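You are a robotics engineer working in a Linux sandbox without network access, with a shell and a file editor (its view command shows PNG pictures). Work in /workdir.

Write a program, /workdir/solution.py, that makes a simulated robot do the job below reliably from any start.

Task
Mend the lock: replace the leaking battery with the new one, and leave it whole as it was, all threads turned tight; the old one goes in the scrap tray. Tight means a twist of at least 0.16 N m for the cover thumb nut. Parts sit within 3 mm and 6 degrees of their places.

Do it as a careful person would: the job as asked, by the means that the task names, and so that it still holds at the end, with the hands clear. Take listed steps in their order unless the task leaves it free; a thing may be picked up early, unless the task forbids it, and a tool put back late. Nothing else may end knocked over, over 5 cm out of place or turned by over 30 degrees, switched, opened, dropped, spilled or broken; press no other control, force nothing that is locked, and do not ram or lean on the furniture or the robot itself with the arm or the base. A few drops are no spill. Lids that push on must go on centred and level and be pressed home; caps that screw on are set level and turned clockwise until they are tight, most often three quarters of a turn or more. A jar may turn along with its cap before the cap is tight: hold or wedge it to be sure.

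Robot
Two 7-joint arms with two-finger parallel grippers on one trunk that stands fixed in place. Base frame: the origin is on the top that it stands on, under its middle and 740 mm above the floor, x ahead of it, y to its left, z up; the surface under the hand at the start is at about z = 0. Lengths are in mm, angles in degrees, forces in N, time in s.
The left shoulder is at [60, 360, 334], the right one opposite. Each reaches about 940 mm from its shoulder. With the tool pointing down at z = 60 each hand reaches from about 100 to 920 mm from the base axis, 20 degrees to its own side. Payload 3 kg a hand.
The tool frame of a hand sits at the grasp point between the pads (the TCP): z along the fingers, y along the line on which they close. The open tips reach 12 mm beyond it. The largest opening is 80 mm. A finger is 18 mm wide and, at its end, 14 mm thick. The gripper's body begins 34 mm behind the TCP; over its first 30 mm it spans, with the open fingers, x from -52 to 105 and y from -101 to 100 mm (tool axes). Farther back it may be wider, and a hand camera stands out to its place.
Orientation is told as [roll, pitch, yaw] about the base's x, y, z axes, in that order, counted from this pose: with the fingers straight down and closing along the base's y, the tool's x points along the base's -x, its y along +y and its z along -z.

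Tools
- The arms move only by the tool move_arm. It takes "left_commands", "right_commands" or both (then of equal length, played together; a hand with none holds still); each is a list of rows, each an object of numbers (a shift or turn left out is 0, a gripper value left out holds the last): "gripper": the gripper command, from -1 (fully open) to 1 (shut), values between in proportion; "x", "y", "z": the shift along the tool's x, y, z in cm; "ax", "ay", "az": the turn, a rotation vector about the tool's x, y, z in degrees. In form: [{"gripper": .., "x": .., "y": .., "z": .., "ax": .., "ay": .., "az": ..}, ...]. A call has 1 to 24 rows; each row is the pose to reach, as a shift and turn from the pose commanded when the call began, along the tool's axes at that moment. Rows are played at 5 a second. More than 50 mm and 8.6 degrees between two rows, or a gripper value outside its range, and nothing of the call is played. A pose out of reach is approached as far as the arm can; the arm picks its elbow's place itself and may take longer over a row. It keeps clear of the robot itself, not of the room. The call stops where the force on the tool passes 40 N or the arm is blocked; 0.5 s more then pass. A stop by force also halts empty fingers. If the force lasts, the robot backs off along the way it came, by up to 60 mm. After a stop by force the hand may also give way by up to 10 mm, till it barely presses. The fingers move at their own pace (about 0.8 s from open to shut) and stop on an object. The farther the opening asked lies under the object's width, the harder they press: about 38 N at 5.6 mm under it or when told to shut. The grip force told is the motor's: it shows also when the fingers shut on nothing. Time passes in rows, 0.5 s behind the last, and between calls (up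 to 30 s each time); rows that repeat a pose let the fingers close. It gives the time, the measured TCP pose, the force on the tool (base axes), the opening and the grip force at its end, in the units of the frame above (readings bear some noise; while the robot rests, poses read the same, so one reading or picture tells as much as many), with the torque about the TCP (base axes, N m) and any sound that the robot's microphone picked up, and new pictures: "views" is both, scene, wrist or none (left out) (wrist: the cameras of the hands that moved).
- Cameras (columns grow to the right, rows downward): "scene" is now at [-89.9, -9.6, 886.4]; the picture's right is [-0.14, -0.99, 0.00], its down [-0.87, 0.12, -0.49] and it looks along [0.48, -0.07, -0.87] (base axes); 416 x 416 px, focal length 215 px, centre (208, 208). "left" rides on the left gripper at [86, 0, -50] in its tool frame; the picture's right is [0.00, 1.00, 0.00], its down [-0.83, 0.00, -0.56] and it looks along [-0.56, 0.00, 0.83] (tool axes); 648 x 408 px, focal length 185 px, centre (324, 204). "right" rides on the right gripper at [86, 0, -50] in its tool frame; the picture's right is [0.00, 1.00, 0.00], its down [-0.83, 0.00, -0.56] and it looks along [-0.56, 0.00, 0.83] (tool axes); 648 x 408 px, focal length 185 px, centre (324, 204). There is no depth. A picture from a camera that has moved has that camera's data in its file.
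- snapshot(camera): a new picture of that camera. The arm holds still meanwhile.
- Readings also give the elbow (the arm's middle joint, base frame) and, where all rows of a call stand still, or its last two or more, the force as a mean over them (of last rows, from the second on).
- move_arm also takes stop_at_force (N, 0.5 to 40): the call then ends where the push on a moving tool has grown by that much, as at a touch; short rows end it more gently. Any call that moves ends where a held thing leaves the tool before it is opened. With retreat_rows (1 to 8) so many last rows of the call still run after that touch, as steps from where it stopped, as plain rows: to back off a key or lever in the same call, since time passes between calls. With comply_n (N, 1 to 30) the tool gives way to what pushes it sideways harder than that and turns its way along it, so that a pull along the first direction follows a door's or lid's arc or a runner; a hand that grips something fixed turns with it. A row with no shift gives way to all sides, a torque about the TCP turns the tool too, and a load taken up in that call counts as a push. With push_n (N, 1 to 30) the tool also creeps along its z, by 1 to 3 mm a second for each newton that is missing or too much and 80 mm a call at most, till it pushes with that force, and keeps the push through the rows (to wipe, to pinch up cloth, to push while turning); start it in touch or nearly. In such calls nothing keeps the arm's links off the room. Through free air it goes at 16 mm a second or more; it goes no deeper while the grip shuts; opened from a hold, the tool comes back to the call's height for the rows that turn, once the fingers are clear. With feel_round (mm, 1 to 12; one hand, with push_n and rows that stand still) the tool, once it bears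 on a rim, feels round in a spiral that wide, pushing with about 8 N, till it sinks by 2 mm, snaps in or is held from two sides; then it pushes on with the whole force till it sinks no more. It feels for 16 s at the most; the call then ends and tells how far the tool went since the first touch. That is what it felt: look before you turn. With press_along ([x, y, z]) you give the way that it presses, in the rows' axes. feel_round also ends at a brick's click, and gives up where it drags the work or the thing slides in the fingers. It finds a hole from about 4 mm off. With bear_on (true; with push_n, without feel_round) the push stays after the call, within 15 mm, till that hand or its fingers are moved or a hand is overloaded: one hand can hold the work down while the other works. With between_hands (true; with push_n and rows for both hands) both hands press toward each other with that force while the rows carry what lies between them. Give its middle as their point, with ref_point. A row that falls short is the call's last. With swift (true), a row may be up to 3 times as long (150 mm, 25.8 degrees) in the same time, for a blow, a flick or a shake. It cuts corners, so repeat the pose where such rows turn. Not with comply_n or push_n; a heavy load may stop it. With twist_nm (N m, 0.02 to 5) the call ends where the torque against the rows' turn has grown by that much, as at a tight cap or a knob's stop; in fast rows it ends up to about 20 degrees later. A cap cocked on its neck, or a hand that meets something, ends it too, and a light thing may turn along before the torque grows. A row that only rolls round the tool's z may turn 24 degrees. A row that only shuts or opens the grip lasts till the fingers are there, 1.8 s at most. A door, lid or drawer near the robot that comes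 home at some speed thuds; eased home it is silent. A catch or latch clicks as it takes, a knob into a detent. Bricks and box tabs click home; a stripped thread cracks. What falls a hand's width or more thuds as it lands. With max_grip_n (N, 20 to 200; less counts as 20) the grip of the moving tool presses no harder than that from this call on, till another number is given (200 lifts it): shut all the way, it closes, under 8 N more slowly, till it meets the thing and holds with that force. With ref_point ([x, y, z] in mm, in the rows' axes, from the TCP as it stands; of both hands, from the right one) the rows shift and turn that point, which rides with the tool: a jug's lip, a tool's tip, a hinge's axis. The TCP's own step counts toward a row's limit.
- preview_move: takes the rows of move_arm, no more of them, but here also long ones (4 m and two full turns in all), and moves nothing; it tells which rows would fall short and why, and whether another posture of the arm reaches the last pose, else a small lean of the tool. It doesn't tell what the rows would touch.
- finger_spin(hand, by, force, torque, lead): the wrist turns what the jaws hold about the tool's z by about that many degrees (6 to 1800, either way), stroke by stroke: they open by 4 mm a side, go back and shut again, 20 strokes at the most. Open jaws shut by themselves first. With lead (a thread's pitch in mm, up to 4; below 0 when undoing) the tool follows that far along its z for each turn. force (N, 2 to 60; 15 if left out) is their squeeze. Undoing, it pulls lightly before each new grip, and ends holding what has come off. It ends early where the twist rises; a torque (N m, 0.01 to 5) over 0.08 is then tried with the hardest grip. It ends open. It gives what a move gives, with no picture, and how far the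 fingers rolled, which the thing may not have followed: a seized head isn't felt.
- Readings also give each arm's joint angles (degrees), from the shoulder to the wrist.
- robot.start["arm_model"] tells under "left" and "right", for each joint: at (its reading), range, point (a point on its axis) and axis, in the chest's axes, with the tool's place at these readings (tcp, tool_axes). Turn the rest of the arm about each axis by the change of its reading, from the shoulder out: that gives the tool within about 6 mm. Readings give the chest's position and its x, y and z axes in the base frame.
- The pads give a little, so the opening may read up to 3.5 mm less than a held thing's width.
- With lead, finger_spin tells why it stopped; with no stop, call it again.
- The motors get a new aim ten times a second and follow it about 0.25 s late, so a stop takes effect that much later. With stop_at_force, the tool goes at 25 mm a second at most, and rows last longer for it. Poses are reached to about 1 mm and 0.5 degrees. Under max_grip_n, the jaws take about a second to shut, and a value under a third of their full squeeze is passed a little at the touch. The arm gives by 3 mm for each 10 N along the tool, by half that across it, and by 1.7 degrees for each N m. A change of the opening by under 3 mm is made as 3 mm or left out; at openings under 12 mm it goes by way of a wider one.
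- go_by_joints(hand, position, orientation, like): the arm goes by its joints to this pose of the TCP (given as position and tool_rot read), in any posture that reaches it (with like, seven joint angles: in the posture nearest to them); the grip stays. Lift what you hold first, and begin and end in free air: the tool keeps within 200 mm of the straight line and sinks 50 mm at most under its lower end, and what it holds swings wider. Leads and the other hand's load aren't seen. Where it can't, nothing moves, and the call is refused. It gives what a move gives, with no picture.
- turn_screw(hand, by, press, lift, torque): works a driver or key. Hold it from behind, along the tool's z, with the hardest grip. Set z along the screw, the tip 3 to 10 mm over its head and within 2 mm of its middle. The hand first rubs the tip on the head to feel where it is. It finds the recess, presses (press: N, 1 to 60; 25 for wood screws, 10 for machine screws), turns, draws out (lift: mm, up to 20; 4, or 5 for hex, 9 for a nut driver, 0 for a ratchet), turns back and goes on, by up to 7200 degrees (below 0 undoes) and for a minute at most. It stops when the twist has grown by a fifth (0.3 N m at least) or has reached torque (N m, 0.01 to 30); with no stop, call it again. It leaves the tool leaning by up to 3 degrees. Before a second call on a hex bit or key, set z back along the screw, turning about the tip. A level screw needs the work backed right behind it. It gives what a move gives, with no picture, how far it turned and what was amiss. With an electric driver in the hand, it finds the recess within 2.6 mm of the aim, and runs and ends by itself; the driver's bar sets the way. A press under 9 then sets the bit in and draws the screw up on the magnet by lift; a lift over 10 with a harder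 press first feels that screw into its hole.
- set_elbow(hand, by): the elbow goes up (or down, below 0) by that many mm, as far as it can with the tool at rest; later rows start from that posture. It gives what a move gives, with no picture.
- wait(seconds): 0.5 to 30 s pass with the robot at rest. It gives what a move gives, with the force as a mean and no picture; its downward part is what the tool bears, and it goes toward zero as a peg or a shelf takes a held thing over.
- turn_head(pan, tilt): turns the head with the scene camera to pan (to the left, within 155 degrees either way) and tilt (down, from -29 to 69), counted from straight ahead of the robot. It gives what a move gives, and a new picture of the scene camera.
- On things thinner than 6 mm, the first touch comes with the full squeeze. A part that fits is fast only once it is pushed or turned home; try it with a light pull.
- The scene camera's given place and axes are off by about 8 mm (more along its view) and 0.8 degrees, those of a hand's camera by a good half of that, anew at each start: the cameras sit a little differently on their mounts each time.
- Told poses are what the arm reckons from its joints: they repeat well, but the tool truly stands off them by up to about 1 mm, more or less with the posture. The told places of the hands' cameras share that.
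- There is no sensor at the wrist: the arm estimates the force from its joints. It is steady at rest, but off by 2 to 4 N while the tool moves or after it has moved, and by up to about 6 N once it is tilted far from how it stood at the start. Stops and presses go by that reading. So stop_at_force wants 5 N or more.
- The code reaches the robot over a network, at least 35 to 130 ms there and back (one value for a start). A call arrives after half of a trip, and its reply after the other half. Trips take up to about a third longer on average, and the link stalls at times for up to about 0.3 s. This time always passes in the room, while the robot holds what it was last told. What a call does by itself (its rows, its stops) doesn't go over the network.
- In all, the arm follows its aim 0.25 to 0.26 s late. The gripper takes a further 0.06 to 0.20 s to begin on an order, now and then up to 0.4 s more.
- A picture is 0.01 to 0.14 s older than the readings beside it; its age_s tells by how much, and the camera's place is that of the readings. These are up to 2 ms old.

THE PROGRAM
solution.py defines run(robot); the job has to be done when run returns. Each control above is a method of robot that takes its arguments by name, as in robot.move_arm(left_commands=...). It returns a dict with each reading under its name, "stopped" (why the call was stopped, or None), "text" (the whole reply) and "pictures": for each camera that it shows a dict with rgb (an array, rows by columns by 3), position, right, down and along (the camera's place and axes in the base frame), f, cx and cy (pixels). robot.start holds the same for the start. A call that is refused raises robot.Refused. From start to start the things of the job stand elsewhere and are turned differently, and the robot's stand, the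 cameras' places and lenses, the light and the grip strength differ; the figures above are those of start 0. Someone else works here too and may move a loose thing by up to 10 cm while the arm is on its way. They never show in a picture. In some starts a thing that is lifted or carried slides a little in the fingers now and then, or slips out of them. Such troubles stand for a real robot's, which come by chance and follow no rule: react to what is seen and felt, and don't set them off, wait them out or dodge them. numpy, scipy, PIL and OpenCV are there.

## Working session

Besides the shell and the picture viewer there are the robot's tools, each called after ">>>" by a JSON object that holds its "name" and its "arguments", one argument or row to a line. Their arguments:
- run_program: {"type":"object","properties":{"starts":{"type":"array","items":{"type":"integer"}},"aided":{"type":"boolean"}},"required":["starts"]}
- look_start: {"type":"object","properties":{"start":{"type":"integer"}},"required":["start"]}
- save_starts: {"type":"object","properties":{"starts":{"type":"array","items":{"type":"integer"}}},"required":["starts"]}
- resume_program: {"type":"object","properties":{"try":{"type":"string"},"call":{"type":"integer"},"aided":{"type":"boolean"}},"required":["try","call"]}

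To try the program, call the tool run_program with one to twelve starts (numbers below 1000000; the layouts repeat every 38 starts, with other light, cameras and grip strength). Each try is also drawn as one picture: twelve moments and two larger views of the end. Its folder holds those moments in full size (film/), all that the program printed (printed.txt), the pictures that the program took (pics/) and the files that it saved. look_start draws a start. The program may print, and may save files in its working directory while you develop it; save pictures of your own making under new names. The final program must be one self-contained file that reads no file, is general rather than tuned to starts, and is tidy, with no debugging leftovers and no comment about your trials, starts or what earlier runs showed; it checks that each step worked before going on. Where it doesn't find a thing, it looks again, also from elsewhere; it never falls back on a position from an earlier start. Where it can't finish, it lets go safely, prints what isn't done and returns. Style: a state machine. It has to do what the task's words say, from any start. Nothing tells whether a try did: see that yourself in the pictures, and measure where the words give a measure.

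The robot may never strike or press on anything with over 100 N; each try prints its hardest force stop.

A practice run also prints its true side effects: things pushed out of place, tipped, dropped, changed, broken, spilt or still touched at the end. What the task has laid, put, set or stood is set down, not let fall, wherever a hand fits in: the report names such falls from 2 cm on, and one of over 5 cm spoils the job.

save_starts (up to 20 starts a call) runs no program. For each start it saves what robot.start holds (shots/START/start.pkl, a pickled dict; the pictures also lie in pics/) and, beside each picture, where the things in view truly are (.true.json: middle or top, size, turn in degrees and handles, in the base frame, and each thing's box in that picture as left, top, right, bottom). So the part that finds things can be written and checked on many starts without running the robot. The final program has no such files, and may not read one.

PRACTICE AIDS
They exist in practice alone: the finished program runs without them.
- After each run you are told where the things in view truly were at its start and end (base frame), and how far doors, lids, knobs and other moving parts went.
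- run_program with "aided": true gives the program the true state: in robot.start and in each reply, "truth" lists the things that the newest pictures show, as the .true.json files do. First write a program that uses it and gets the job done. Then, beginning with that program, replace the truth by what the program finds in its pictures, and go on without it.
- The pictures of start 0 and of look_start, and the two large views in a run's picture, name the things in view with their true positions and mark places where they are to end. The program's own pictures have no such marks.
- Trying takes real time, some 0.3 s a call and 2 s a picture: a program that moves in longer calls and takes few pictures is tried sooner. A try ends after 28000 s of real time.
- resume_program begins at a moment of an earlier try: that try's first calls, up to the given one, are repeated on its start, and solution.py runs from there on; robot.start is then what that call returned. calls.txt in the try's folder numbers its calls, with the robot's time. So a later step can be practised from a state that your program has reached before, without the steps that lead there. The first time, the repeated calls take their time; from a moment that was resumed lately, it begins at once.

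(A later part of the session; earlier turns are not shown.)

```bash
cd /workdir; cat src/d_arm.py
```

```text
# ---------------------------------------------------------------- moving

def eased(length, speed):
    """The shares of a way that are done after each row, with a gentle start and stop."""
    for count in itertools.count(1):
        rising = 14.0 * (np.arange(count) + 0.6)
        steps = np.minimum(speed, np.minimum(rising, rising[::-1]))
        if steps.sum() >= length:
            return np.cumsum(steps) / steps.sum()


class Arm:
    """One arm and its camera. aim is the pose that it is commanded to, pose the measured one."""
    SPAN = (250.0, 695.0)       # from the shoulder to the wrist, with the elbow well inside its range
    LOWEST = 185.0              # the wrist's height at which the forearm clears the lock
    HOVER = 70.0                # how far over a part the hand stops to look
    WRIST = (-157.0, 68.0)      # the last joint's range, well inside its ends
    PARKED = ((500, 420, 420), [50, -28, -48, 124, -20, 78, 8])
    READY = ((480, 300, 330), [5, -10, 0, 138, 0, 53, 0])
    GIVE = 0.36                 # along the tool, in mm for each N

    def __init__(self, robot, side):
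        self.robot, self.side = robot, side
        self.sign = 1.0 if side == "left" else -1.0
        self.shoulder = np.array([60.0, 360.0 * self.sign, 334.0])
        self.mount, self.heard = None, ""
        self.read(robot.start)
        self.aim = self.pose

    def read(self, reply):
        self.opening, self.joints = reply[self.side + "_opening"], reply[self.side + "_joint angles"]
        self.pose = self.wound(np.r_[reply[self.side + "_position"], reply[self.side + "_tool_rot"]], self.joints[6])
        self.heard += " ".join(re.findall("heard:.*", reply["text"]))
        return reply

    def polar(self, position):
        x, y = position[..., 0] - self.shoulder[0], position[..., 1] - self.shoulder[1]
        return np.hypot(x, y), np.degrees(np.arctan2(y, x))

    def wrist(self, pose):
        """About where the last joint stands at a pose."""
        return self.sign * (pose[..., 5] - self.polar(pose)[1])

    def strain(self, pose):
        return abs(self.wrist(pose) - sum(self.WRIST) / 2)

    def stretch(self, tool, shifts=np.zeros(3)):
        """For a tool frame, at each of many shifts: 0 well within reach, 300 at about its near, far or low end."""
        axis, excess = tool[:3, 2], []
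        for length in (207, 207 + self.HOVER):
            top = shifts + tool[:3, 3] - length * axis - self.shoulder
            outward = (top * [1, 1, 0]) @ (np.eye(3) - np.outer(axis, axis))
            wrist = top - 88 * outward / np.linalg.norm(outward, axis=-1, keepdims=True)
            span, height = np.linalg.norm(wrist, axis=-1), wrist[..., 2] + self.shoulder[2]
            excess += [10 * (self.SPAN[0] - span), 15 * (span - self.SPAN[1]), 12 * (self.LOWEST - height)]
        return np.max(excess, 0).clip(0)

    def effort(self, tool, shifts):
        """Like stretch, but with the end of the last joint's range too."""
        azimuth = self.polar(shifts + tool[:3, 3])[1]
        strain = np.abs(wrap(self.sign * (tool_pose(tool)[5] - azimuth) - np.mean(self.WRIST)))
        return np.maximum(self.stretch(tool, shifts), 6 * (strain - 95))

    def wound(self, pose, wrist=sum(WRIST) / 2):
        """The same pose, with the yaw that brings the last joint nearest to an angle."""
        return shifted(pose, yaw=self.sign * 360.0 * np.round((wrist - self.wrist(pose)) / 360.0))

    def pose_at(self, tool):
        return self.wound(tool_pose(tool))

    def sweep(self, goal, count, bulge=0.0):
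        """Poses from the aim to a goal, round the shoulder."""
        shares = np.linspace(0, 1, count)
        poses = self.aim + np.outer(shares, goal - self.aim)
        radius, azimuth = (first + shares * (last - first) for first, last in zip(*map(self.polar, (self.aim, goal))))
        radius, azimuth = radius + bulge * np.sin(np.pi * shares), np.radians(azimuth)
        poses[:, :2] = self.shoulder[:2] + radius[:, None] * np.c_[np.cos(azimuth), np.sin(azimuth)]
        return poses

    def rows(self, poses):
        here, rows = inverse(tool_frame(self.aim)), []
        for pose in poses:
            step = here @ tool_frame(pose)
            spin, expected = Rotation.from_matrix(step[:3, :3]).as_rotvec(degrees=True), self.aim[5] - pose[5]
            if abs(expected) > 150 and spin[2] * expected < 0:
                spin *= 1 - 360.0 / np.linalg.norm(spin)
            rows.append(dict(zip(("x", "y", "z", "ax", "ay", "az"), map(float, np.r_[step[:3, 3] / 10, spin]))))
        return rows

    def misses(self, poses):
        """The indices of those poses, taken in turn, that are out of reach."""
        text = self.robot.preview_move(**{self.side + "_commands": self.rows(poses)})["text"]
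        return [int(row) - 1 for rows in re.findall(r"fall short: row ([\d, ]+)", text)
                for row in re.findall(r"\d+", rows)]

    def reaches(self, pose, hover=HOVER):
        """Tells whether the arm can come down to a pose from that far behind it."""
        above = backed(pose, hover)
        way = self.sweep(above, 7)[1:]
        way[:, 2] = max(250.0, above[2])
        return max(self.misses([*way, above, pose]), default=0) < len(way)

    def play(self, poses, openings=(), **options):
        """Plays a row for each pose; returns why the call ended early, or None."""
        rows, start = self.rows(poses), self.aim
        for index, opening in dict(openings).items():
            rows[index]["gripper"] = float(np.clip(1 - opening / 40, -1, 1))
        reply = self.read(self.robot.move_arm(**{self.side + "_commands": rows}, **options))
        ended = reply["stopped"] or ("out of reach" if "out of reach" in reply["text"] else None)
        way = poses[-1] - start
        if "on the row's line" in reply["text"] and np.linalg.norm(way[:3]) > 0.5:
            self.aim = start + way * np.dot(self.pose[:3] - start[:3], way[:3]) / np.dot(way[:3], way[:3])
        else:
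            self.aim = self.pose if ended else poses[-1]
        if "left the tool" in reply["text"]:
            raise Trouble("it slipped out of the fingers")
        return ended

    def follow(self, path, speed, opening=None, **options):
        """Moves through the poses of a path, by speed mm a row at most; returns why it ended early, or None."""
        path = np.vstack([self.aim, path])
        legs = np.diff(path, axis=0)
        lengths = np.maximum(np.linalg.norm(legs[:, :3], axis=1), np.linalg.norm(legs[:, 3:], axis=1) * speed / 7.8)
        marks = np.r_[0, np.cumsum(lengths + 1e-6)]
        calls = int(np.ceil(len(eased(marks[-1], speed)) / 21))
        for call in range(calls):
            stations = (call + eased(marks[-1] / calls, speed)) * marks[-1] / calls
            poses = np.array([np.interp(stations, marks, column) for column in path.T]).T
            ended = self.play(poses, {} if opening is None else {0: opening}, **options)
            if ended:
                return ended
        return None

    def strays(self):
        off = np.abs(self.pose - self.aim)
        return off[:3].max() > 1.2 or off[3:].max() > 0.7

    def go(self, *path, speed=40.0, opening=None):
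        """Moves through free air and comes to rest at the path's end."""
        ended = self.follow(path, speed, opening)
        if not ended and self.strays():
            self.wait()
        if (self.strays() or ended == "out of reach") and np.abs(self.pose - path[-1]).max() < 25:
            self.aim = self.pose
            ended = self.follow(path[-1], 15.0)
        if ended:
            raise Trouble(f"the {self.side} arm stopped: {ended}")

    def back_off(self):
        """Backs along the tool; where the robot's own body is in the way, it goes ahead too."""
        try:
            self.go(backed(self.aim, self.HOVER), speed=25)
        except Trouble:
            self.go(backed(self.aim, self.HOVER) + [50, 0, 0, 0, 0, 0], speed=25)

    def touch(self, goal, slack=0.0, force=8.0):
        """Moves slowly toward a goal; tells whether it met something. Farther than slack from it, it makes sure."""
        for _ in range(3):
            before = self.pose
            ended = self.follow(goal, 4.0, stop_at_force=force)
            if ended == "out of reach":
                raise Trouble(f"the {self.side} arm stopped: {ended}")
            if not ended or abs(self.pose[2] - goal[2]) < slack or abs(self.pose[2] - before[2]) < 1:
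                break
        return bool(ended)

    def feel(self, width):
        """Presses lightly and feels round until what it holds sinks in."""
        self.play([self.aim] * 3, push_n=10, feel_round=width)
        self.aim = self.pose

    def press(self, force):
        """Presses down on what it touches, and eases off again."""
        self.play([shifted(self.aim, -force * self.GIVE * share) for share in (0.3, 0.6, 0.8, 1, 1, 1, 1, 0.5, 0.05)])

    def grip(self, opening, **options):
        self.play([self.aim], {0: opening}, **options)

    def wait(self):
        self.read(self.robot.wait(seconds=0.5))

    def posture(self, posture):
        (x, y, z), joints = posture
        self.read(self.robot.go_by_joints(hand=self.side, position=[x, y * self.sign, z], orientation=[0, 0, 0],
                                          like=joints))
        self.aim = self.pose

    def unwind(self):
        """Where the elbow has swung aside: rises, away from the shoulder, and takes the ready posture again."""
        if abs(self.joints[2]) > 50:
            out = (self.aim[:2] - self.shoulder[:2]) * max(380 / self.polar(self.aim)[0] - 1, 0)
            self.follow(shifted(self.aim, 60), 30.0)
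            self.follow(np.r_[self.aim[:2] + out, self.READY[0][2], self.aim[3:]], 30.0)
            self.posture(self.READY)

    def look(self):
        picture = self.robot.snapshot(camera=self.side)["pictures"][self.side]
        hand = Shape(*HAND[:2], *fingers(self.opening)), tool_frame(self.pose)
        return View(picture, np.eye(4) if self.mount is None else self.mount, [hand])

    def roll_range(self):
        """The lowest and the highest yaw to which the hand can roll where it is."""
        ends = []
        for wrist in self.WRIST:
            span = self.sign * (wrist - self.wrist(self.aim))
            yaws = np.linspace(0, span, min(int(abs(span) / 10) + 2, 24))
            missed = self.misses([shifted(self.aim, yaw=yaw) for yaw in yaws])
            ends.append(self.aim[5] + (yaws[max(missed[0] - 1, 0)] - 5 * np.sign(span) if missed else span))
        return min(ends), max(ends)

    def roll_rows(self, start, yaw):
        return [shifted(start, yaw=step) for step in
                np.linspace(0, yaw - start[5], int(abs(yaw - start[5]) / 23) + 2)[1:]]
```

```bash
cd /workdir; cat src/e_room.py
```

```text
# ---------------------------------------------------------------- the room

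class Room:
    """What is known of the things: it finds them in views, and plans on a map of their heights."""
    TABLE = ((60, 700), (-640, 480))
    PARKING = ((80, 640), (-450, 470))
    WALL = 670.0
    CORNER, CELL, CELLS = np.array([-150.0, -800.0]), 5.0, np.array([200, 300])

    def __init__(self):
        self.parts = make_parts()
        *self.outer, self.old, self.new = self.parts
        _, self.knob, *self.nuts, self.cover, _ = self.outer
        self.lock = Thing("lock", Shape(*BLOCK.prisms, *WORKS.prisms), [(BLOCK, "wood"), (BLOCK_TOP, None)], 360)
        self.tray = Thing("scrap tray", TRAY, [(TRAY_OUTSIDE, "red")])
        self.leaflet = Thing("leaflet", LEAFLET, [(PAGE, "print")], 360)
        self.shunned = []           # (shape, frame) where nothing is to be laid
        self.in_way = None          # a part that has to be laid elsewhere before another can be taken
        self.pillars = self.heights([(PILLARS, np.eye(4))], 15)

    def next_move(self):
        """The part that is to be moved next, or None, and where it goes. The new battery is laid ready first."""
        if self.in_way:
            return self.in_way, "table"
        if self.old.place != "tray":
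            part = next((part for part in (self.new, *self.outer) if part.place != "table"), self.old)
            return part, "tray" if part is self.old else "table"
        stack = [self.new, *self.outer[::-1]]
        return next((part for part in stack if not (part.place == "lock" and part.fast)), None), "lock"

    def pose(self, thing):
        if thing.place != "lock":
            return thing.pose
        return None if self.lock.pose is None else self.lock.pose @ thing.seat

    def solids(self, *without):
        things = [thing for thing in (self.lock, self.tray, self.leaflet, *self.parts) if thing not in without]
        return [(thing.shape, self.pose(thing)) for thing in things if self.pose(thing) is not None]

    # ---- finding things in views

    def seated_looks(self, parts):
        return [(part.looks[0][0].placed(part.seat[0, 3], part.seat[2, 3]), part.looks[0][1])
                for part in parts if part.place == "lock"]

    def looks(self, thing):
        """The outlines to which a thing is fitted. The lock adds its nuts."""
        return thing.looks + (self.seated_looks(self.nuts) if thing is self.lock else [])

    def marks(self, thing, rest=UPRIGHT):
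        """The patches by which a thing is known. The lock adds its outer parts or what they cover."""
        looks = thing.looks
        if thing is self.lock:
            looks = looks + self.seated_looks(self.outer) + [(CIRCUIT, "green")] * (self.cover.place != "lock")
        if thing is self.old:
            return [Crust()]
        return [Patch(corners, colour, rest) for shape, colour in looks if colour
                for corners in shape.corners[:1 if rest is UPRIGHT else 3]]

    def rate(self, thing, views, pose):
        """How sure it is, from 0 to 1, that the views show a thing at a frame."""
        self.blind(views, thing)
        colouring = likeness(views, self.marks(thing, thing.rest(pose)), pose[None])[0]
        sheen = 0.3 * (thing.looks[0][1] == "black")
        return agreement(views, self.looks(thing), pose) * ramp(colouring, -sheen, 0.3)

    def blind(self, views, thing):
        """Lets all else that is known hide what lies behind it in the views."""
        without = [thing] + [nut for nut in self.nuts if thing is self.lock and nut.place == "lock"]
        blinds = self.solids(*without) + [(PILLARS, np.eye(4))]
        if thing is self.lock and thing.pose is not None:
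            blinds.append((WORKS, thing.pose))
        for view in views:
            view.blinds = blinds

    def hidden(self, thing, view):
        """Tells whether too little of a thing shows in a view to judge by."""
        self.blind([view], thing)
        shown = sum(view.outline(shape, self.pose(thing))[0].sum() for shape, _ in self.looks(thing))
        return shown < (50 if thing is self.lock else 20)

    def survey(self, view):
        """Takes the rough places of the things not yet seen from a picture of the whole table."""
        for thing, rest, yaws, least in ((self.lock, UPRIGHT, (-180, 180), 0.24),
                                         (self.leaflet, PAGE_REST, (-130, -50), 0.5),
                                         (self.tray, UPRIGHT, (0, 180), 0.7), (self.new, flat(z=8), (0, 180), 0.5)):
            if thing.pose is None:
                self.blind([view], thing)
                hits = search([view], self.marks(thing), [rest], self.TABLE, yaws)
                if hits and hits[0][0] > least:
                    thing.pose = hits[0][1] @ inverse(rest)
                    self.shunned += [(BOARD, thing.pose)] * (thing is self.new)

    def around(self, centre, radius):
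        return [(max(middle - radius, low), min(middle + radius, high))
                for middle, (low, high) in zip(centre, self.TABLE)]

    def candidates(self, thing, views, area, known, rest=UPRIGHT):
        """The likely frames of a thing that lies in a given way.

        These are its known one, a part's seat, and the best in an area, where those on the table count more.
        """
        thing.pose, marks = None, self.marks(thing, rest)
        self.blind(views, thing)
        rests = [flat(z=z) @ rest for z in ((3, 22, 42, 72) if thing in self.parts else (0,))]
        yaws = (0, thing.period if rest is UPRIGHT else max(thing.period, 180))
        hits = search(views, marks, rests, area, yaws, 4)
        if thing in self.parts:
            hits = [(score + 0.4 * (pose[2, 3] < rest[2, 3] + 10), *climb(views, marks, pose, (4, 4, 5, 7, 7, 4)))
                    for score, pose in hits if not self.buried(thing, pose, 24)]
        poses = [hit[-1] for hit in sorted(hits, key=lambda hit: -sum(hit[:-1]))]
        if rest is UPRIGHT:
            poses = [known, self.lock.pose @ thing.seat if thing in self.parts else None] + poses
        twins = [self.pose(nut) for nut in self.nuts if thing in self.nuts and nut is not thing]
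        return [pose for pose in poses if pose is not None and all(distance(pose, twin) > 15 for twin in twins)]

    def best(self, thing, known, fits):
        """Of (score, frame, ...) the best, or Nones. A thing has rather not moved, nor turned end for end."""
        def merit(found):
            return found[0] - (0 if known is None else
                               0.1 * (distance(found[1], known) > 6) + 0.1 * (angle(found[1], known) > 90))

        thing.pose, found = known, max(fits, key=merit, default=(0, None, None))
        return found[1:] if found[0] > 0.5 else (None, None)

    def calibrate(self, views, area):
        """Fits the lock and the camera's mount to views from all round it; returns both frames, or Nones."""
        lock, known, cameras, fits = self.lock, self.lock.pose, [view.camera for view in views], []
        for lock.pose in self.candidates(lock, views, area, known)[:3 * (len(views) > 1)]:
            for view, camera in zip(views, cameras):
                view.camera = camera
            mount = np.eye(4)
            for rounds in (rounds_for(self.looks(lock), (20, 12, 6))[:3], rounds_for(self.looks(lock), (4, 3))):
                self.blind(views, lock)
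                lock.pose, change = fit(views, rounds, lock.pose, (20, 20, 0, 0, 0, 5), mount_doubt=(8, 8, 8, 1, 1, 1))
                mount = mount @ change
            fits.append((self.rate(lock, views, lock.pose), lock.pose, mount))
        return self.best(lock, known, fits)

    def recognise(self, thing, views, area):
        """Looks for a thing in an area, in any slight tilt, and then toppled; returns its frame, or None."""
        known, fits = thing.pose, []
        doubt = (10, 10, 15, 12, 12, 8) if thing in self.parts else (15, 15, 0, 0, 0, 8)
        for rest in thing.guises:
            for thing.pose in self.candidates(thing, views, area, known, rest)[:7 if rest is UPRIGHT else 4]:
                for reaches in ((12, 8), (4, 2)):
                    self.blind(views, thing)
                    thing.pose = refine(views, self.looks(thing), thing.pose, doubt, reaches)
                if thing not in self.parts or not self.buried(thing, thing.pose, 10):
                    fits.append((self.rate(thing, views, thing.pose), thing.pose))
            if any(score > (0.9 if len(thing.shape.prisms) == 1 else 0.65) for score, _ in fits):
                break
        return self.best(thing, known, fits)[0]

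    def buried(self, part, pose, depth):
        """Tells whether a frame would put a part that deep into the table, the lock's block or the cover."""
        cores = [(Shape(box(280, 90, 0, 36)), self.lock.pose)]
        if part is not self.cover and self.cover.place in ("lock", "table"):
            cores.append((Shape(box(255, 44, 0, 36)), self.pose(self.cover)))
        return self.depth(self.heights(cores, 0), apply(pose, part.shape.filling)) > depth

    def way_round(self, thing, pose, views):
        """Of the frames that give a thing the same outline, the one that its label, socket, foot or last frame tell."""
        def merit(each):
            if thing is self.new:
                return -sum(view.sample(view.saturation, apply(each, LABEL)).mean() for view in views)
            sign = 0
            if thing is self.knob:
                sign = sum(hollow(view, each @ face) * side for view in views for face, side in KNOB_FACES)
            elif thing in self.nuts:
                sign = -0.1 * min(abs((each @ inverse(thing.rest(each)))[2, 3]), 5)
            return sign - (tilt(each) if thing.pose is None else angle(each, thing.pose)) / 3000

        middle = frame((thing.shape.low + thing.shape.high) / 2)
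        flips = (0, 180) if thing in (self.knob, *self.nuts) else (0,)
        yaws = np.arange(0, 360, 180 if thing is self.new else thing.period)
        return max((pose @ middle @ frame(rotation=turn(0, flip, yaw)) @ inverse(middle)
                    for flip, yaw in itertools.product(flips, yaws)), key=merit)

    def settle(self, thing, pose, views):
        """Enters a thing that was found at a frame: which way round it is and what it lies on."""
        pose = self.way_round(thing, pose, views)
        thing.pose, thing.place, ground = pose, "loose", pose @ inverse(thing.rest(pose))
        if thing not in self.parts or (abs(ground[2, 3]) < 3.5 and tilt(ground) < 6):
            thing.lay(pose)
        elif thing is self.old and np.all(np.abs(apply(inverse(self.tray.pose), pose[:3, 3])) < (35, 35, 12)):
            thing.place = "tray"
        elif self.seated(thing, pose):
            thing.place = "lock"
        if thing in self.parts:
            thing.fast &= thing.place == "lock"

    def seated(self, part, pose):
        off = inverse(self.lock.pose @ part.seat) @ pose
        turned = 0 if part in self.nuts else abs(wrap(heading(off), part.period))
        return np.linalg.norm(off[:3, 3]) < 3 and max(turned, tilt(off)) < 5

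    def refit(self, thing, view):
        doubt = 2 if thing is self.lock else 5
        self.blind([view], thing)
        pose = refine([view], self.looks(thing), self.pose(thing), (doubt, doubt, 0, 0, 0, doubt * (thing.period > 45)))
        return self.rate(thing, [view], pose), pose

    def follow_up(self, thing, view):
        """Makes the frames of a thing and of what it is in more exact from a close view, or finds them astray."""
        base = {"lock": self.lock, "tray": self.tray}.get(thing.place)
        for each in (base, thing)[base is None:]:
            if self.hidden(each, view):
                continue
            score, pose = self.refit(each, view)
            if score < 0.4 or (each.place == "lock" and distance(pose, self.pose(each)) > 4):
                thing.pose = self.pose(thing)
                thing.place = each.place = "astray"
                raise Trouble(f"the {each.name} is not where it should be")
            each.pose = pose

    def glance(self, view, without):
        """Checks the other things on the table that are in plain view; tells whether any has been moved."""
        moved = False
        for thing in (self.tray, *self.parts):
            if thing.place != "table" or thing is without or distance(view.camera, thing.pose) > 300:
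                continue
            self.blind([view], thing)
            if (view.shows(apply(thing.pose, thing.shape.filling)).mean() > 0.7
                    and self.rate(thing, [view], thing.pose) < 0.5 and self.refit(thing, view)[0] < 0.3):
                hits = search([view], self.marks(thing), [UPRIGHT], self.around(thing.pose[:2, 3], 160), (0, thing.period))
                thing.pose, thing.place, moved = hits[0][1] if hits else thing.pose, "astray", True
        return moved

    # ---- planning

    def heights(self, solids, margin):
        grid = np.zeros(self.CELLS, np.float32)
        prisms = [apply(pose, corners) for shape, pose in solids for corners in shape.corners]
        for corners in sorted(prisms, key=lambda corners: corners[:, 2].max()):
            cells = np.rint((corners[:, :2] - self.CORNER) / self.CELL).astype(np.int32)
            cv2.fillConvexPoly(grid, cv2.convexHull(cells[:, ::-1].copy()), float(corners[:, 2].max()))
        size = 2 * round(margin / self.CELL) + 1
        return cv2.dilate(grid, cv2.getStructuringElement(cv2.MORPH_ELLIPSE, (size, size)))

    def height_at(self, grid, points):
        cells = np.clip(np.rint((points[..., :2] - self.CORNER) / self.CELL), 0, self.CELLS - 1).astype(int)
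        return grid[cells[..., 0], cells[..., 1]]

    def depth(self, grid, points):
        """How deep the points of a body lie under the map at the most."""
        return (self.height_at(grid, points) - points[..., 2]).max(-1)

    def crowding(self, points):
        """How far the points of a body reach into the room that the wall and the robot's pillars need."""
        gaps = np.linalg.norm(points[:, None, :2] - [(0, 0), (60, 360), (60, -360)], axis=2) - (55, 100, 100)
        return max(0, -gaps.min(), points[:, 0].max() - self.WALL)

    def hindrance(self, part, hand):
        """Another loose part that is in the way of the points of a hand, or None."""
        return next((other for other in self.parts if other is not part and other.place in ("table", "loose")
                     and self.depth(self.heights([(other.shape, other.pose)], 0), hand) > 4), None)

    def cleared(self, pose):
        """The pose, raised as far as the open hand needs."""
        points = apply(tool_frame(pose), hand_points(80))
        return shifted(pose, max(self.depth(self.heights(self.solids(), 20), points) + 20, 0))

    def routes(self, arm, goal, opening, part, held, sag, lowest):
        """Paths to a goal, the best first. They pass over what is in the way, and else keep to the lowest height."""
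        grid, paths = self.heights(self.solids(part), 15).clip(lowest - 15 - sag), []
        load = np.zeros((1, 3)) if part is None else apply(held, part.shape.filling) + [0, 0, sag]
        body, way = np.r_[load, hand_points(opening)], np.abs(goal - arm.aim)
        length = np.linalg.norm(way[:2])
        for bulge in (0, 50, -50, 100, -100, 160, -160)[:7 if max(length, 2 * way[3:].max()) > 80 else 1]:
            path = arm.sweep(goal, int((length + abs(bulge) + 2 * way[3:].max()) / 10) + 2, bulge)
            points = np.array([apply(tool_frame(pose), body) for pose in path])
            needed = path[:, 2] + self.depth(grid, points) + 15
            needed = np.maximum(needed, 0 if part else min(arm.aim[2], goal[2]))
            needed[[0, -1]] = np.maximum(needed[[0, -1]], [arm.aim[2], goal[2]])
            apart = np.abs(np.subtract.outer(*[np.arange(len(path))] * 2))
            path[:, 2] = (needed - 15 * np.maximum(apart - 1, 0)).max(1)
            barred = self.height_at(self.pillars, points[:, :len(load)]).any() or points[..., 0].max() > self.WALL
            stretch = max(arm.stretch(tool_frame(pose)) for pose in path)
            paths.append((path[:, 2].mean() + 0.06 * abs(bulge) + stretch / 3 + 1000 * barred, np.vstack([path, goal])))
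        return [path for _, path in sorted(paths, key=lambda pair: pair[0])]

    def claims(self, part, arm):
        """The room that is kept for the fingers beside what is taken before a part, and for the cover."""
        later = self.parts[self.parts.index(part) + 1:]
        claims = [(other, other.pose) for other in self.parts
                  if other.place == "loose" or (other.place == "table" and other in later)]
        if part is not self.cover and self.cover.place == "lock":
            claims += [(self.cover, spot) for spot in self.spots(self.cover, *[(arm, self.cover.grip)] * 2)[:1]]
        return [solid for other, pose in claims for solid in (
            (other.shape, pose), (Shape(box(30, other.opening + 60, 0, 40)), levelled(pose @ other.grip)))]

    def spots(self, part, layer, taker, rest=UPRIGHT, opening=0, claims=()):
        """Free places on the table to lay a part and to take it again, each by an (arm, grip); the best first."""
        start, found = self.pose(part) @ inverse(rest), []
        solids = [*self.solids(part), *self.shunned, *claims]
        pillars = self.heights([(PILLARS, np.eye(4))], 40)
        grids = {margin: np.maximum(self.heights(solids, margin), pillars) for margin in (5, 10, 20, 35)}
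        spots = lattice(*(np.arange(*span, 15) for span in self.PARKING), [0])
        spots = spots[self.height_at(grids[5], spots) == 0]
        hand = hand_points(round(max(part.opening, opening)))
        body = np.vstack([part.shape.filling] + [apply(grip, hand) for _, grip in (layer, taker)])
        for yaw in np.arange(-180, 180, 20):
            turned = flat(yaw=heading(start) + yaw) @ rest
            effort = sum(arm.effort(turned @ grip, spots) for arm, grip in (layer, taker))
            places, effort = spots[effort < 250], effort[effort < 250]
            points = places[:, None] + apply(turned, body)
            own, room = points[:, :len(part.shape.filling), :2], np.zeros(len(places))
            free = ((own > np.min(self.PARKING, 1)) & (own < np.max(self.PARKING, 1))).all((1, 2))
            free &= (points[..., 0] < self.WALL).all(1)
            for margin, grid in grids.items():
                tops = self.height_at(grid, points[free])
                free[free] = ((tops == 0) | (tops < points[free][..., 2] - 4)).all(1)
                room += margin * free
            aside = places[:, 1] * (layer[0].sign + taker[0].sign)
            way = np.linalg.norm(places - start[:3, 3], axis=1)
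            costs = (way - aside) / 4 + abs(yaw) / 2 + effort ** 2 / 100 - 5 * room + 1e6 * (room == 0)
            found += [(costs[i], frame(places[i]) @ turned) for i in np.argsort(costs)[:3] if room[i]]
        return [spot for _, spot in sorted(found, key=lambda pair: pair[0])]
```

```bash
cd /workdir; cat src/f_job.py
```

```text
# ---------------------------------------------------------------- the job

class State(Enum):
    SURVEY = "park the arms and look over the table with the head"
    PLAN = "choose the next move and the arm for it"
    FIND = "look for a thing from all round"
    REACH = "go over the part and look at it"
    GRASP = "take hold of it"
    UNSCREW = "undo a nut"
    LIFT = "lift the part clear"
    LAY = "lay it on the table"
    DISCARD = "lay it in the scrap tray"
    SEAT = "put it in its place in the lock"
    FASTEN = "press it home or screw it tight"
    RELEASE = "let go and see that it is where it should be"
    RECOVER = "get clear after a trouble"
    GIVE_UP = "let go safely and say what is not done"
    DONE = "done"


@dataclass
class Grip:
    cost: float
    tool: np.ndarray            # the tool's frame in the part as that lies
    held: np.ndarray            # the part's frame in the tool once the fingers are shut
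    width: float                # between the fingers then
    opening: float              # of the fingers on their way there
    square: bool                # held so, the part can go into its place
    rest: np.ndarray            # the frame in which it is set on the table
    tumbles: bool = False       # that is another way up than it lay


class Job:
    LOOKOUTS = ((330, -100), (420, 250), (380, -400))
    CARRY = 46.0                # just over the loose parts, which someone may have moved

    def __init__(self, robot):
        self.robot, self.room, self.counts = robot, Room(), Counter()
        self.arms = Arm(robot, "left"), Arm(robot, "right")
        self.arm = self.taker = None                    # the arm at work, and the one that ends the move
        self.part = self.target = self.sought = None
        self.grip, self.failed = None, []               # the grip, and the tool's frames at grips that missed
        self.sight = 0.0                                # how well the part showed in the fingers before the lift
        self.sag = 0.0                                  # how far the part may hang lower than reckoned

    def run(self):
        state = State.SURVEY
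        while state is not State.DONE:
            try:
                state = getattr(self, state.name.lower())()
            except (Trouble, self.robot.Refused) as trouble:
                print(f"{state.name} ({self.part.name if self.part else 'start'}): {trouble}")
                state = State.DONE if state is State.GIVE_UP else State.RECOVER
            except Stuck:
                state = State.GIVE_UP

    # ---- states

    def survey(self):
        for arm in self.arms:
            arm.follow(np.r_[arm.aim[:2], max(arm.aim[2], 380), arm.aim[3:]], 45.0, 80)
            arm.posture(arm.PARKED)
        room = self.room
        for pan, down in (self.robot.start["head pan, tilt"], (0, 60), (-30, 60), (30, 60)):
            room.survey(View(self.robot.turn_head(pan=pan, tilt=down)["pictures"]["scene"]))
            if all(thing.pose is not None for thing in (room.lock, room.leaflet, room.tray, room.new)):
                break
        return State.PLAN

    def plan(self):
        room = self.room
        self.part, self.target = room.next_move()
        if self.part is None:
            self.use(None)
            print("The lock is whole with its new battery, and the old one lies in the scrap tray.")
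            return State.DONE
        things = (room.lock, room.tray, self.part, *room.parts)
        self.sought = next((thing for thing in things if thing.place == "astray"), None)
        if self.sought:
            left, right = self.arms
            self.use(left if left.polar(self.lookout()[0])[0] < 680 else right)
        else:
            self.taker = min(self.arms, key=self.cost_to_put)
            self.use(min(self.arms, key=self.cost_to_pick))
        if self.arm.mount is None:
            self.sought = room.lock
        return State.FIND if self.sought else State.REACH

    def find(self):
        thing, arm, room = self.sought, self.arm, self.room
        self.count(("searches", thing), 16)
        centre, height, radius = self.lookout()
        views, mount, area = self.look_round(centre, height), arm.mount, room.around(centre, radius)
        if mount is None:
            pose, mount = room.calibrate(views, area)
        else:
            pose = room.recognise(thing, views, area)
        self.counts["misses", thing] = self.counts["misses", thing] + 1 if pose is None else 0
        if pose is not None and height < 200 and np.linalg.norm(pose[:2, 3] - centre) < 110:
            arm.mount = mount
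            room.settle(thing, pose, views)
        elif pose is not None:
            thing.pose = pose
        return State.PLAN

    def reach(self):
        part, room = self.part, self.room
        self.count(("picks", part, self.target), 12)
        self.grip = self.choose_grip()
        tool = room.pose(part) @ self.grip.tool
        if part.place != "lock" and not room.in_way:
            room.in_way = room.hindrance(part, apply(tool, hand_points(round(self.grip.opening))))
            if room.in_way:
                return State.PLAN
        self.travel(backed(self.arm.pose_at(tool), Arm.HOVER), self.grip.opening)
        view = self.look()
        if room.glance(view, part):
            return State.PLAN
        room.follow_up(part, view)
        return State.GRASP

    def grasp(self):
        part, arm, grip, pose = self.part, self.arm, self.grip, self.room.pose(self.part)
        goal = arm.pose_at(pose @ grip.tool)
        arm.go(backed(goal, 36), speed=25)
        arm.touch(goal, slack=3)
        short = arm.pose[2] - goal[2]
        if short < 5:
            arm.grip(0, max_grip_n=200)
        if short >= 5 or not -5 < arm.opening - grip.width < (3 if grip.square else 22):
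            self.miss("the fingers did not get it")
        grip.held = frame((0, 0, short)) @ grip.held
        on_stud = part.fastening == "thread" and distance(pose, self.room.lock.pose @ part.seat) < THREAD_LENGTH + 3
        return State.UNSCREW if on_stud else State.LIFT

    def unscrew(self):
        arm = self.arm
        top = (self.part.seat @ self.part.grip)[2, 3] + THREAD_LENGTH
        for turns in (THREAD_TURNS + 0.8, 2, 2):
            self.spin(360 * turns, top, arm.roll_range())
            start = arm.aim
            if not arm.touch(shifted(start, 10), force=6):
                return State.LIFT
            arm.follow(start, 5.0)
        raise Trouble("the nut does not come off")

    def lift(self):
        part, arm = self.part, self.arm
        rise = part.lead_in + 8 if part.place == "lock" and part.fastening != "thread" else 10
        self.sight, self.sag = 0.0, 0.1 * part.shape.high[:2].max()
        view = self.look()
        if not self.room.hidden(part, view):
            self.sight = self.follow_slide(view)
            if self.sight < 0.4 and len(self.failed) < 2 and not self.grip.tumbles:
                self.miss("it is not between the fingers as it should be")
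        part.place, part.fast = "hand", False
        arm.go(shifted(arm.aim, rise), speed=25)
        if self.target == "table" or not self.grip.square or arm is not self.taker:
            return State.LAY
        return State.DISCARD if self.target == "tray" else State.SEAT

    def lay(self):
        part, room = self.part, self.room
        self.count(("lays", part), 20)
        spots = self.free_spots()
        spot = self.reachable(None, spots[min(2 * self.counts["troubles", part, self.target], len(spots) // 2):][:20])
        view = self.approach(None, spot, self.CARRY)
        if room.glance(view, part):
            return State.LAY
        self.set_down(self.line_up(None, spot, self.CARRY, view))
        part.lay(part.pose)
        return State.RELEASE

    def discard(self):
        tray, height = self.room.tray, 40 + self.sag
        spot = self.reachable(tray, [flat(x, 0, TRAY_FLOOR, yaw + half_turn) for yaw in (0, 15, -15, 30, -30)
                                     for x in ((0, 12, -12) if abs(yaw) == 30 else (0,)) for half_turn in (0, 180)])
        self.set_down(self.line_up(tray, spot, height, self.approach(tray, spot, height)))
        self.part.place = "tray"
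        return State.RELEASE

    def seat(self):
        part, arm, lock = self.part, self.arm, self.room.lock
        seats, height = [part.seat], part.lead_in + 12
        if part.fastening == "thread":
            seats = sorted((part.seat @ flat(z=THREAD_LENGTH, yaw=yaw) for yaw in range(0, 360, 45)),
                           key=lambda seat: arm.strain(self.pose_for(lock, seat)))
            height -= THREAD_LENGTH
        seat = self.reachable(lock, seats)
        goal = self.line_up(lock, seat, height, self.approach(lock, seat, height))
        if not self.grip.square:
            return State.LAY
        arm.heard = ""
        arm.touch(shifted(goal, -5), slack=8)
        for width in (3, 4, 5):
            if arm.pose[2] - goal[2] > 3:
                arm.feel(width)
        if abs(arm.pose[2] - goal[2]) > 3:
            raise Trouble("it does not go into its place")
        return State.FASTEN

    def fasten(self):
        part, arm = self.part, self.arm
        part.place = "lock"
        if part.fastening == "thread":
            self.tighten()
        elif part.fastening == "snap":
            for force in (25, 30, 34):
                if "snap" not in arm.heard:
                    arm.press(force)
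            if "snap" not in arm.heard:
                raise Trouble("it does not snap in")
        part.fast = True
        return State.RELEASE

    def release(self):
        arm = self.arm
        arm.grip(min(arm.opening + (9 if self.part.place == "tray" else 14), 80))
        if self.grip.tumbles:
            arm.go(np.r_[backed(arm.aim, 35)[:2], arm.aim[2] + 2, arm.aim[3:]], speed=6)
        arm.back_off()
        self.counts["blocked"], self.failed = 0, []
        view = self.look()
        self.room.glance(view, self.part)
        if self.grip.tumbles:
            self.part.place = "astray"
        else:
            self.room.follow_up(self.part, view)
        return State.PLAN

    def recover(self):
        self.count(("troubles", self.part, self.target), 8)
        part, arm = self.part, self.arm
        if arm is None:
            return State.SURVEY
        arm.wait()
        self.room.lock.place = "astray"
        if self.carries():
            if arm.opening > 0.6 * self.grip.width:
                arm.unwind()
            part.pose = tool_frame(arm.pose) @ self.grip.held
            if arm.opening > 0.6 * self.grip.width:
                return State.LAY
            part.place = "astray"
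        arm.grip(min(max(arm.opening + 10, part.opening), 80))
        arm.back_off()
        return State.PLAN

    def give_up(self):
        room, arm = self.room, self.arm
        undone = [part.name for part in room.outer if part.place != "lock"]
        print("The job is not done. The old battery is " + ("" if room.old.place == "tray" else "not ") +
              "in the scrap tray, the new one is " + ("" if room.new.place == "lock" else "not ") +
              "in the lock. Not fitted or not fast: " + (", ".join(undone) or "nothing") + ".")
        if arm is not None:
            if self.carries():
                arm.touch(shifted(arm.aim, -arm.aim[2]))
                self.part.place = "astray"
            arm.grip(min(arm.opening + 14, 80))
            arm.back_off()
            self.use(None)
        return State.DONE

    # ---- choosing and moving the arms

    def count(self, key, limit):
        self.counts[key] += 1
        if self.counts[key] > limit:
            raise Stuck()

    def miss(self, words):
        self.failed.append(self.room.pose(self.part) @ self.grip.tool)
        self.part.pose, self.part.place = self.room.pose(self.part), "astray"
        raise Trouble(words)

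    def carries(self):
        return self.part is not None and self.part.place == "hand"

    def cost_to_put(self, arm):
        """How unfit an arm is to bring the part to where it belongs; the left one is rather taken."""
        room, part = self.room, self.part
        place = room.tray.pose if self.target == "tray" else room.lock.pose @ part.seat
        return arm.stretch(place @ part.grip) + 220 * (arm.side == "right") + 500 * self.counts["put", part, arm]

    def cost_to_pick(self, arm):
        return self.grips(arm)[0].cost + 40 * (arm is not self.taker) + 150 * self.counts["pick", self.part, arm]

    def use(self, arm):
        """Parks the arm at work, if it is another one, and brings this one forward."""
        if self.arm is not None:
            self.arm.unwind()
        if arm is not self.arm:
            if self.arm is not None:
                x, y, z = Arm.READY[0]
                self.travel(np.array([x, y * self.arm.sign, z, 0, 0, 0], float))
                self.arm.posture(Arm.PARKED)
            self.arm = arm
            if arm is not None:
                arm.posture(Arm.READY)

    def travel(self, goal, opening=None):
        """Moves over the things to a goal; higher each time that something unseen has blocked the way."""
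        arm, part = self.arm, self.part if self.carries() else None
        paths = self.room.routes(arm, goal, max(arm.opening, opening or 0), part, part and self.grip.held, self.sag,
                                 self.CARRY + 40 * min(self.counts["blocked"], 3))
        path = next((path for path in paths[:-1] if not arm.misses(path[::len(path) // 22 + 1])), paths[0])
        try:
            arm.go(*path, speed=30 if part else 45, opening=opening)
        except Trouble as trouble:
            self.counts["blocked"] += "stopped in row" in str(trouble)
            raise
        if part and arm.opening < 0.6 * self.grip.width:
            raise Trouble("it slipped out of the fingers")

    # ---- looking

    def look(self):
        if self.carries():
            self.part.pose = tool_frame(self.arm.pose) @ self.grip.held
        return self.arm.look()

    def lookout(self):
        """Where to look for the thing sought, from what height and how far round: farther after each miss."""
        thing, lookouts = self.sought, [(np.array(spot, float), 280, 320) for spot in self.LOOKOUTS]
        if thing.pose is not None:
            centre = thing.pose[:2, 3]
            lookouts = [(centre, 170 if thing is self.room.lock else 130, 150), (centre, 250, 320)] + lookouts
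        return lookouts[self.counts["misses", thing] % len(lookouts)]

    def look_round(self, centre, height):
        """Views of a place from three sides, heights and standpoints."""
        arm, views = self.arm, []
        stances = [(55, 0, -60), (-50, 45, 0), (-145, 10, 60)]
        for wrist, rise, aside in stances if arm.wrist(arm.aim) > -45 else stances[::-1]:
            y = np.clip(centre[1], -420, 400) + aside * arm.sign
            nearest = arm.shoulder[0] + np.sqrt(max(350 ** 2 - (y - arm.shoulder[1]) ** 2, 140 ** 2))
            for x in np.clip(centre[0], nearest, 500) + np.array([0, 50, 100]):
                pose = np.array([x, y, height + rise, 0, 0, 0], float)
                pose = self.room.cleared(shifted(pose, yaw=arm.polar(pose)[1] + arm.sign * wrist))
                if arm.reaches(pose, 0):
                    self.travel(pose, 80)
                    views.append(self.look())
                    break
        if not views:
            self.counts["misses", self.sought] += 1
            raise Trouble("the hand can't get there to look")
        return views

    def see_held(self, view):
        """How sure it is that the part is between the fingers, and how it has shifted and swung there.

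        Only a part that stands out far from the fingers shows a swing, or a shift along the tool's x.
        """
        part, held, tool, fits = self.part, self.grip.held, tool_frame(self.arm.pose), []
        reach = apply(held, part.shape.filling)[:, 0]
        shifts, swings = reach.min() < -35, np.abs(reach).max() > 35
        self.room.blind([view], part)
        for drop, swing in ((0, 0), (4, 0), (0, 8), (0, -8))[:4 if swings else 2]:
            start = tool @ frame((0, 0, drop), turn(pitch=swing)) @ held
            pose = refine([view], part.looks, start, (4 * shifts, 1, 3, 1, 4 * swings, 1), (12, 6, 3), tool)
            change = inverse(tool) @ pose @ inverse(held)
            slide = np.r_[change[:3, 3], Rotation.from_matrix(change[:3, :3]).as_rotvec(degrees=True)]
            fits.append((self.room.rate(part, [view], pose), slide * [shifts, 0, 1, 0, swings, 0]))
        return max(fits, key=lambda pair: pair[0] - 0.01 * np.abs(pair[1]).max())

    def follow_slide(self, view):
        """Takes in how the part sits between the fingers now; returns how well it shows."""
        grip, (score, slide) = self.grip, self.see_held(view)
        if score < min(0.4, 0.6 * self.sight) or (score >= 0.4 and np.abs(slide).max() > 12):
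            self.sag, grip.square = 0.6 * self.part.shape.high[:2].max(), False
        elif score >= 0.4:
            grip.held = twist(slide * (np.abs(slide) > (1, 0, 1.5, 0, 2, 0))) @ grip.held
            grip.square &= np.abs(slide).max() < 4.5
        return score

    # ---- handling

    def suits(self, arm, grip):
        """Tells whether the wrist can turn the part, gripped so, the way that it has to end."""
        return (self.target == "tray" or self.part.fastening == "thread" or
                arm.strain(arm.pose_at(self.room.lock.pose @ self.part.seat @ grip)) < 140)

    def upright_grips(self, arm, pose):
        """Grips for a part that is the right way up. Out of the lock it may be taken at a slant or off its middle."""
        part, room, nut = self.part, self.room, self.part.fastening == "thread"
        slants, asides = [(0, 0, 1)], (0, 30, -30) if part is room.cover else (0,)
        if part.place != "lock":
            slants = itertools.product((0, 15, 30), (0, 20, -20, 35, -35), (1, 0.5, 0) if tilt(pose) > 3 else (1,))
            asides = (0, 20, -20) if part in (room.old, room.new) else asides
        for (lean, skew, roll), aside, yaw in itertools.product(slants, asides, range(0, 360, 45 if nut else 180)):
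            plain = tool_pose(pose @ flat(aside, yaw=yaw) @ part.grip)
            tool = tool_frame(plain * [1, 1, 1, roll, 1, 1] + [0, 0, 0.11 * lean, 0, lean, skew])
            grip = flat(aside, 0, 0.11 * lean, 0 if nut else yaw) @ part.grip @ frame(rotation=turn(pitch=lean))
            askew = abs(plain[3]) * (1 - roll)
            opening = min(part.opening + 0.6 * (abs(skew) + askew), 80)
            square = (lean == skew == 0 and (aside == 0 or part is room.cover) and part.place != "loose"
                      and self.suits(arm, grip))
            cost = lean + abs(skew) * (1.5 + part.shape.high[0] / 50) + askew ** 2 / 9 + abs(aside) / 3
            cost += 2 * room.crowding(apply(room.lock.pose @ part.seat @ grip, hand_points(round(opening))))
            cost += 8 * (yaw and not nut) + 30 * (not square)
            yield Grip(cost, inverse(pose) @ tool, inverse(grip), part.width, opening, square, UPRIGHT)

    def toppled_grips(self, arm, pose):
        """Grips that give a toppled part a quarter turn or else, from above, take it to where there is room for that."""
        part = self.part
        for rest, (pitch, yaw) in itertools.product(part.rests[1:], ((TUMBLE[0], 0), (0, 0), (0, 180))):
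            if tilt(pose @ inverse(rest)) < tilt(pose @ inverse(part.rest(pose))) + 1:
                tool, width = part.side_grip(rest, pitch, yaw)
                after = part.shape.rested(turn(pitch=np.ptp(TUMBLE) * (pitch != 0)) @ rest[:3, :3])
                yield Grip(70 * (pitch == 0), tool, inverse(tool), width, width + 16, False, after, pitch != 0)

    def grips(self, arm):
        """The ways in which an arm may take the part; first the plain ones that are free and well in reach."""
        part, room, pose = self.part, self.room, self.room.pose(self.part)
        own = [room.lock] + [other for other in room.parts if other.place == "lock"] if part.place == "lock" else [part]
        grid = room.heights(room.solids(*own), 5)
        grips = list((self.upright_grips if part.rest(pose) is UPRIGHT else self.toppled_grips)(arm, pose))
        for grip in grips:
            tool = pose @ grip.tool
            hand, strain = apply(tool, hand_points(round(grip.opening))), arm.strain(arm.pose_at(tool))
            grip.cost += 5 * max(room.depth(grid, hand), 0) + 2 * room.crowding(hand)
            grip.cost += (arm.stretch(tool) / 35) ** 2 + 0.05 * strain + 500 * (strain > 150)
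            grip.cost += 20 * sum(distance(tool, other) < 8 and angle(tool, other) < 8 for other in self.failed) ** 2
        return sorted(grips, key=lambda grip: grip.cost)

    def choose_grip(self):
        """The best grip that the arm reaches."""
        part, arm, pose = self.part, self.arm, self.room.pose(self.part)
        for grip in self.grips(arm)[:15]:
            if grip.cost < 500 and arm.reaches(arm.pose_at(pose @ grip.tool)):
                return grip
        self.counts["pick", part, arm] += 1
        self.room.shunned.append((part.shape, pose))
        raise Trouble(f"the {arm.side} arm can't reach it")

    def free_spots(self):
        """Places to lay the part. Short of room it uses what was kept for others, or leaves out the other arm."""
        part, grip, room = self.part, self.grip, self.room
        for taker in (self.taker, self.arm):
            again = part.grip if self.suits(taker, part.grip) else flat(yaw=180) @ part.grip
            if part.rest(grip.rest) is not UPRIGHT:
                again = part.side_grip(part.rest(grip.rest), TUMBLE[0])[0]
            for claims in (room.claims(part, taker), ()):
                spots = room.spots(part, (self.arm, inverse(grip.held)), (taker, again), grip.rest, grip.width + 14, claims)
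                if spots:
                    return spots
            self.counts["put", part, taker] += 1
        return []

    def pose_for(self, base, spot):
        """The tool's pose that puts the part at a spot on a thing or, with no thing, on the table."""
        return self.arm.pose_at((spot if base is None else base.pose @ spot) @ inverse(self.grip.held))

    def reachable(self, base, spots):
        for spot in spots:
            pose = self.pose_for(base, spot)
            if self.arm.strain(pose) < 150 and self.arm.reaches(pose):
                return spot
        self.counts["put", self.part, self.arm] += 1
        raise Trouble(f"the {self.arm.side} arm can't reach a place for it")

    def approach(self, base, spot, height):
        """Carries the part to a height over a spot; returns a view from there."""
        self.travel(shifted(self.pose_for(base, spot), height))
        return self.look()

    def line_up(self, base, spot, height, view):
        """Brings the part exactly over a spot by a view of both; returns the tool's pose at the spot."""
        if base is not None:
            self.room.follow_up(base, view)
        self.follow_slide(view)
        goal = self.pose_for(base, spot)
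        self.arm.go(shifted(goal, height), speed=15)
        return goal

    def set_down(self, goal):
        part, arm = self.part, self.arm
        for force in (8, 18):
            if arm.pose[2] - goal[2] > 4:
                arm.touch(shifted(goal, -10), slack=13, force=force)
        part.pose = tool_frame(arm.pose) @ self.grip.held
        if arm.pose[2] - goal[2] > max(18, 12 + self.sag / 2):
            self.room.shunned.append((part.shape, part.pose))
            raise Trouble("something is in the way")
        self.room.in_way = None
        for other in self.arms:
            del self.counts["pick", part, other]

    def regrip_rows(self, start, yaw):
        """Rows that open the fingers and roll them back to a yaw; the second one takes the opening."""
        return [start, start] + self.arm.roll_rows(start, yaw)

    def spin(self, degrees, height, span):
        """Turns a nut stroke by stroke within a span of yaws, following its thread to a height; ends holding it."""
        arm, (first, last) = self.arm, span[::int(np.sign(degrees))]
        arm.follow(arm.aim * [1, 1, 1, 0, 0, 1], 5.0)
        stops = 0
        while abs(degrees) > 1:
            start = arm.aim
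            stroke = np.clip(last - start[5], -abs(degrees), abs(degrees))
            rows = [start] + arm.roll_rows(start, start[5] + stroke)
            rise = np.clip(height - start[2], -abs(stroke) / 360, abs(stroke) / 360)
            rows = [shifted(row, z) for row, z in zip(rows, np.linspace(0, rise, len(rows)))]
            openings = {0: 0}
            if abs(degrees - stroke) > 1:
                openings[len(rows) + 1] = self.part.width + 8
                rows += self.regrip_rows(rows[-1], first)
            ended = arm.play(rows, openings)
            if ended:
                stops += 1
                if stops > 2:
                    raise Trouble(f"the turning stopped: {ended}")
                stroke = arm.aim[5] - start[5] if arm.opening < self.part.width + 3 else stroke
                arm.follow(np.r_[start[:5], arm.aim[5]], 5.0)
            degrees -= stroke

    def tighten(self):
        """Runs the nut down, then turns on until its corners have twice pushed the fingers apart.

        The fingers ride over the corners at about twice the twist that is asked, far short of harm to the thread.
        """
        arm, rises = self.arm, 0
        low, high = arm.roll_range()
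        arm.grip(0, max_grip_n=30)
        self.spin(260 - 360 * THREAD_TURNS, (self.part.seat @ self.part.grip)[2, 3], (low, high))
        for _ in range(70):
            if arm.aim[5] - 15 < low:
                arm.play(self.regrip_rows(arm.aim, high), {1: self.part.width + 8})
                arm.grip(0)
            before = arm.opening
            arm.play([shifted(arm.aim, yaw=-15)])
            rises += arm.opening > before + 0.35
            if rises == 2:
                return
        raise Trouble("the nut does not get tight")


def run(robot):
    Job(robot).run()
```

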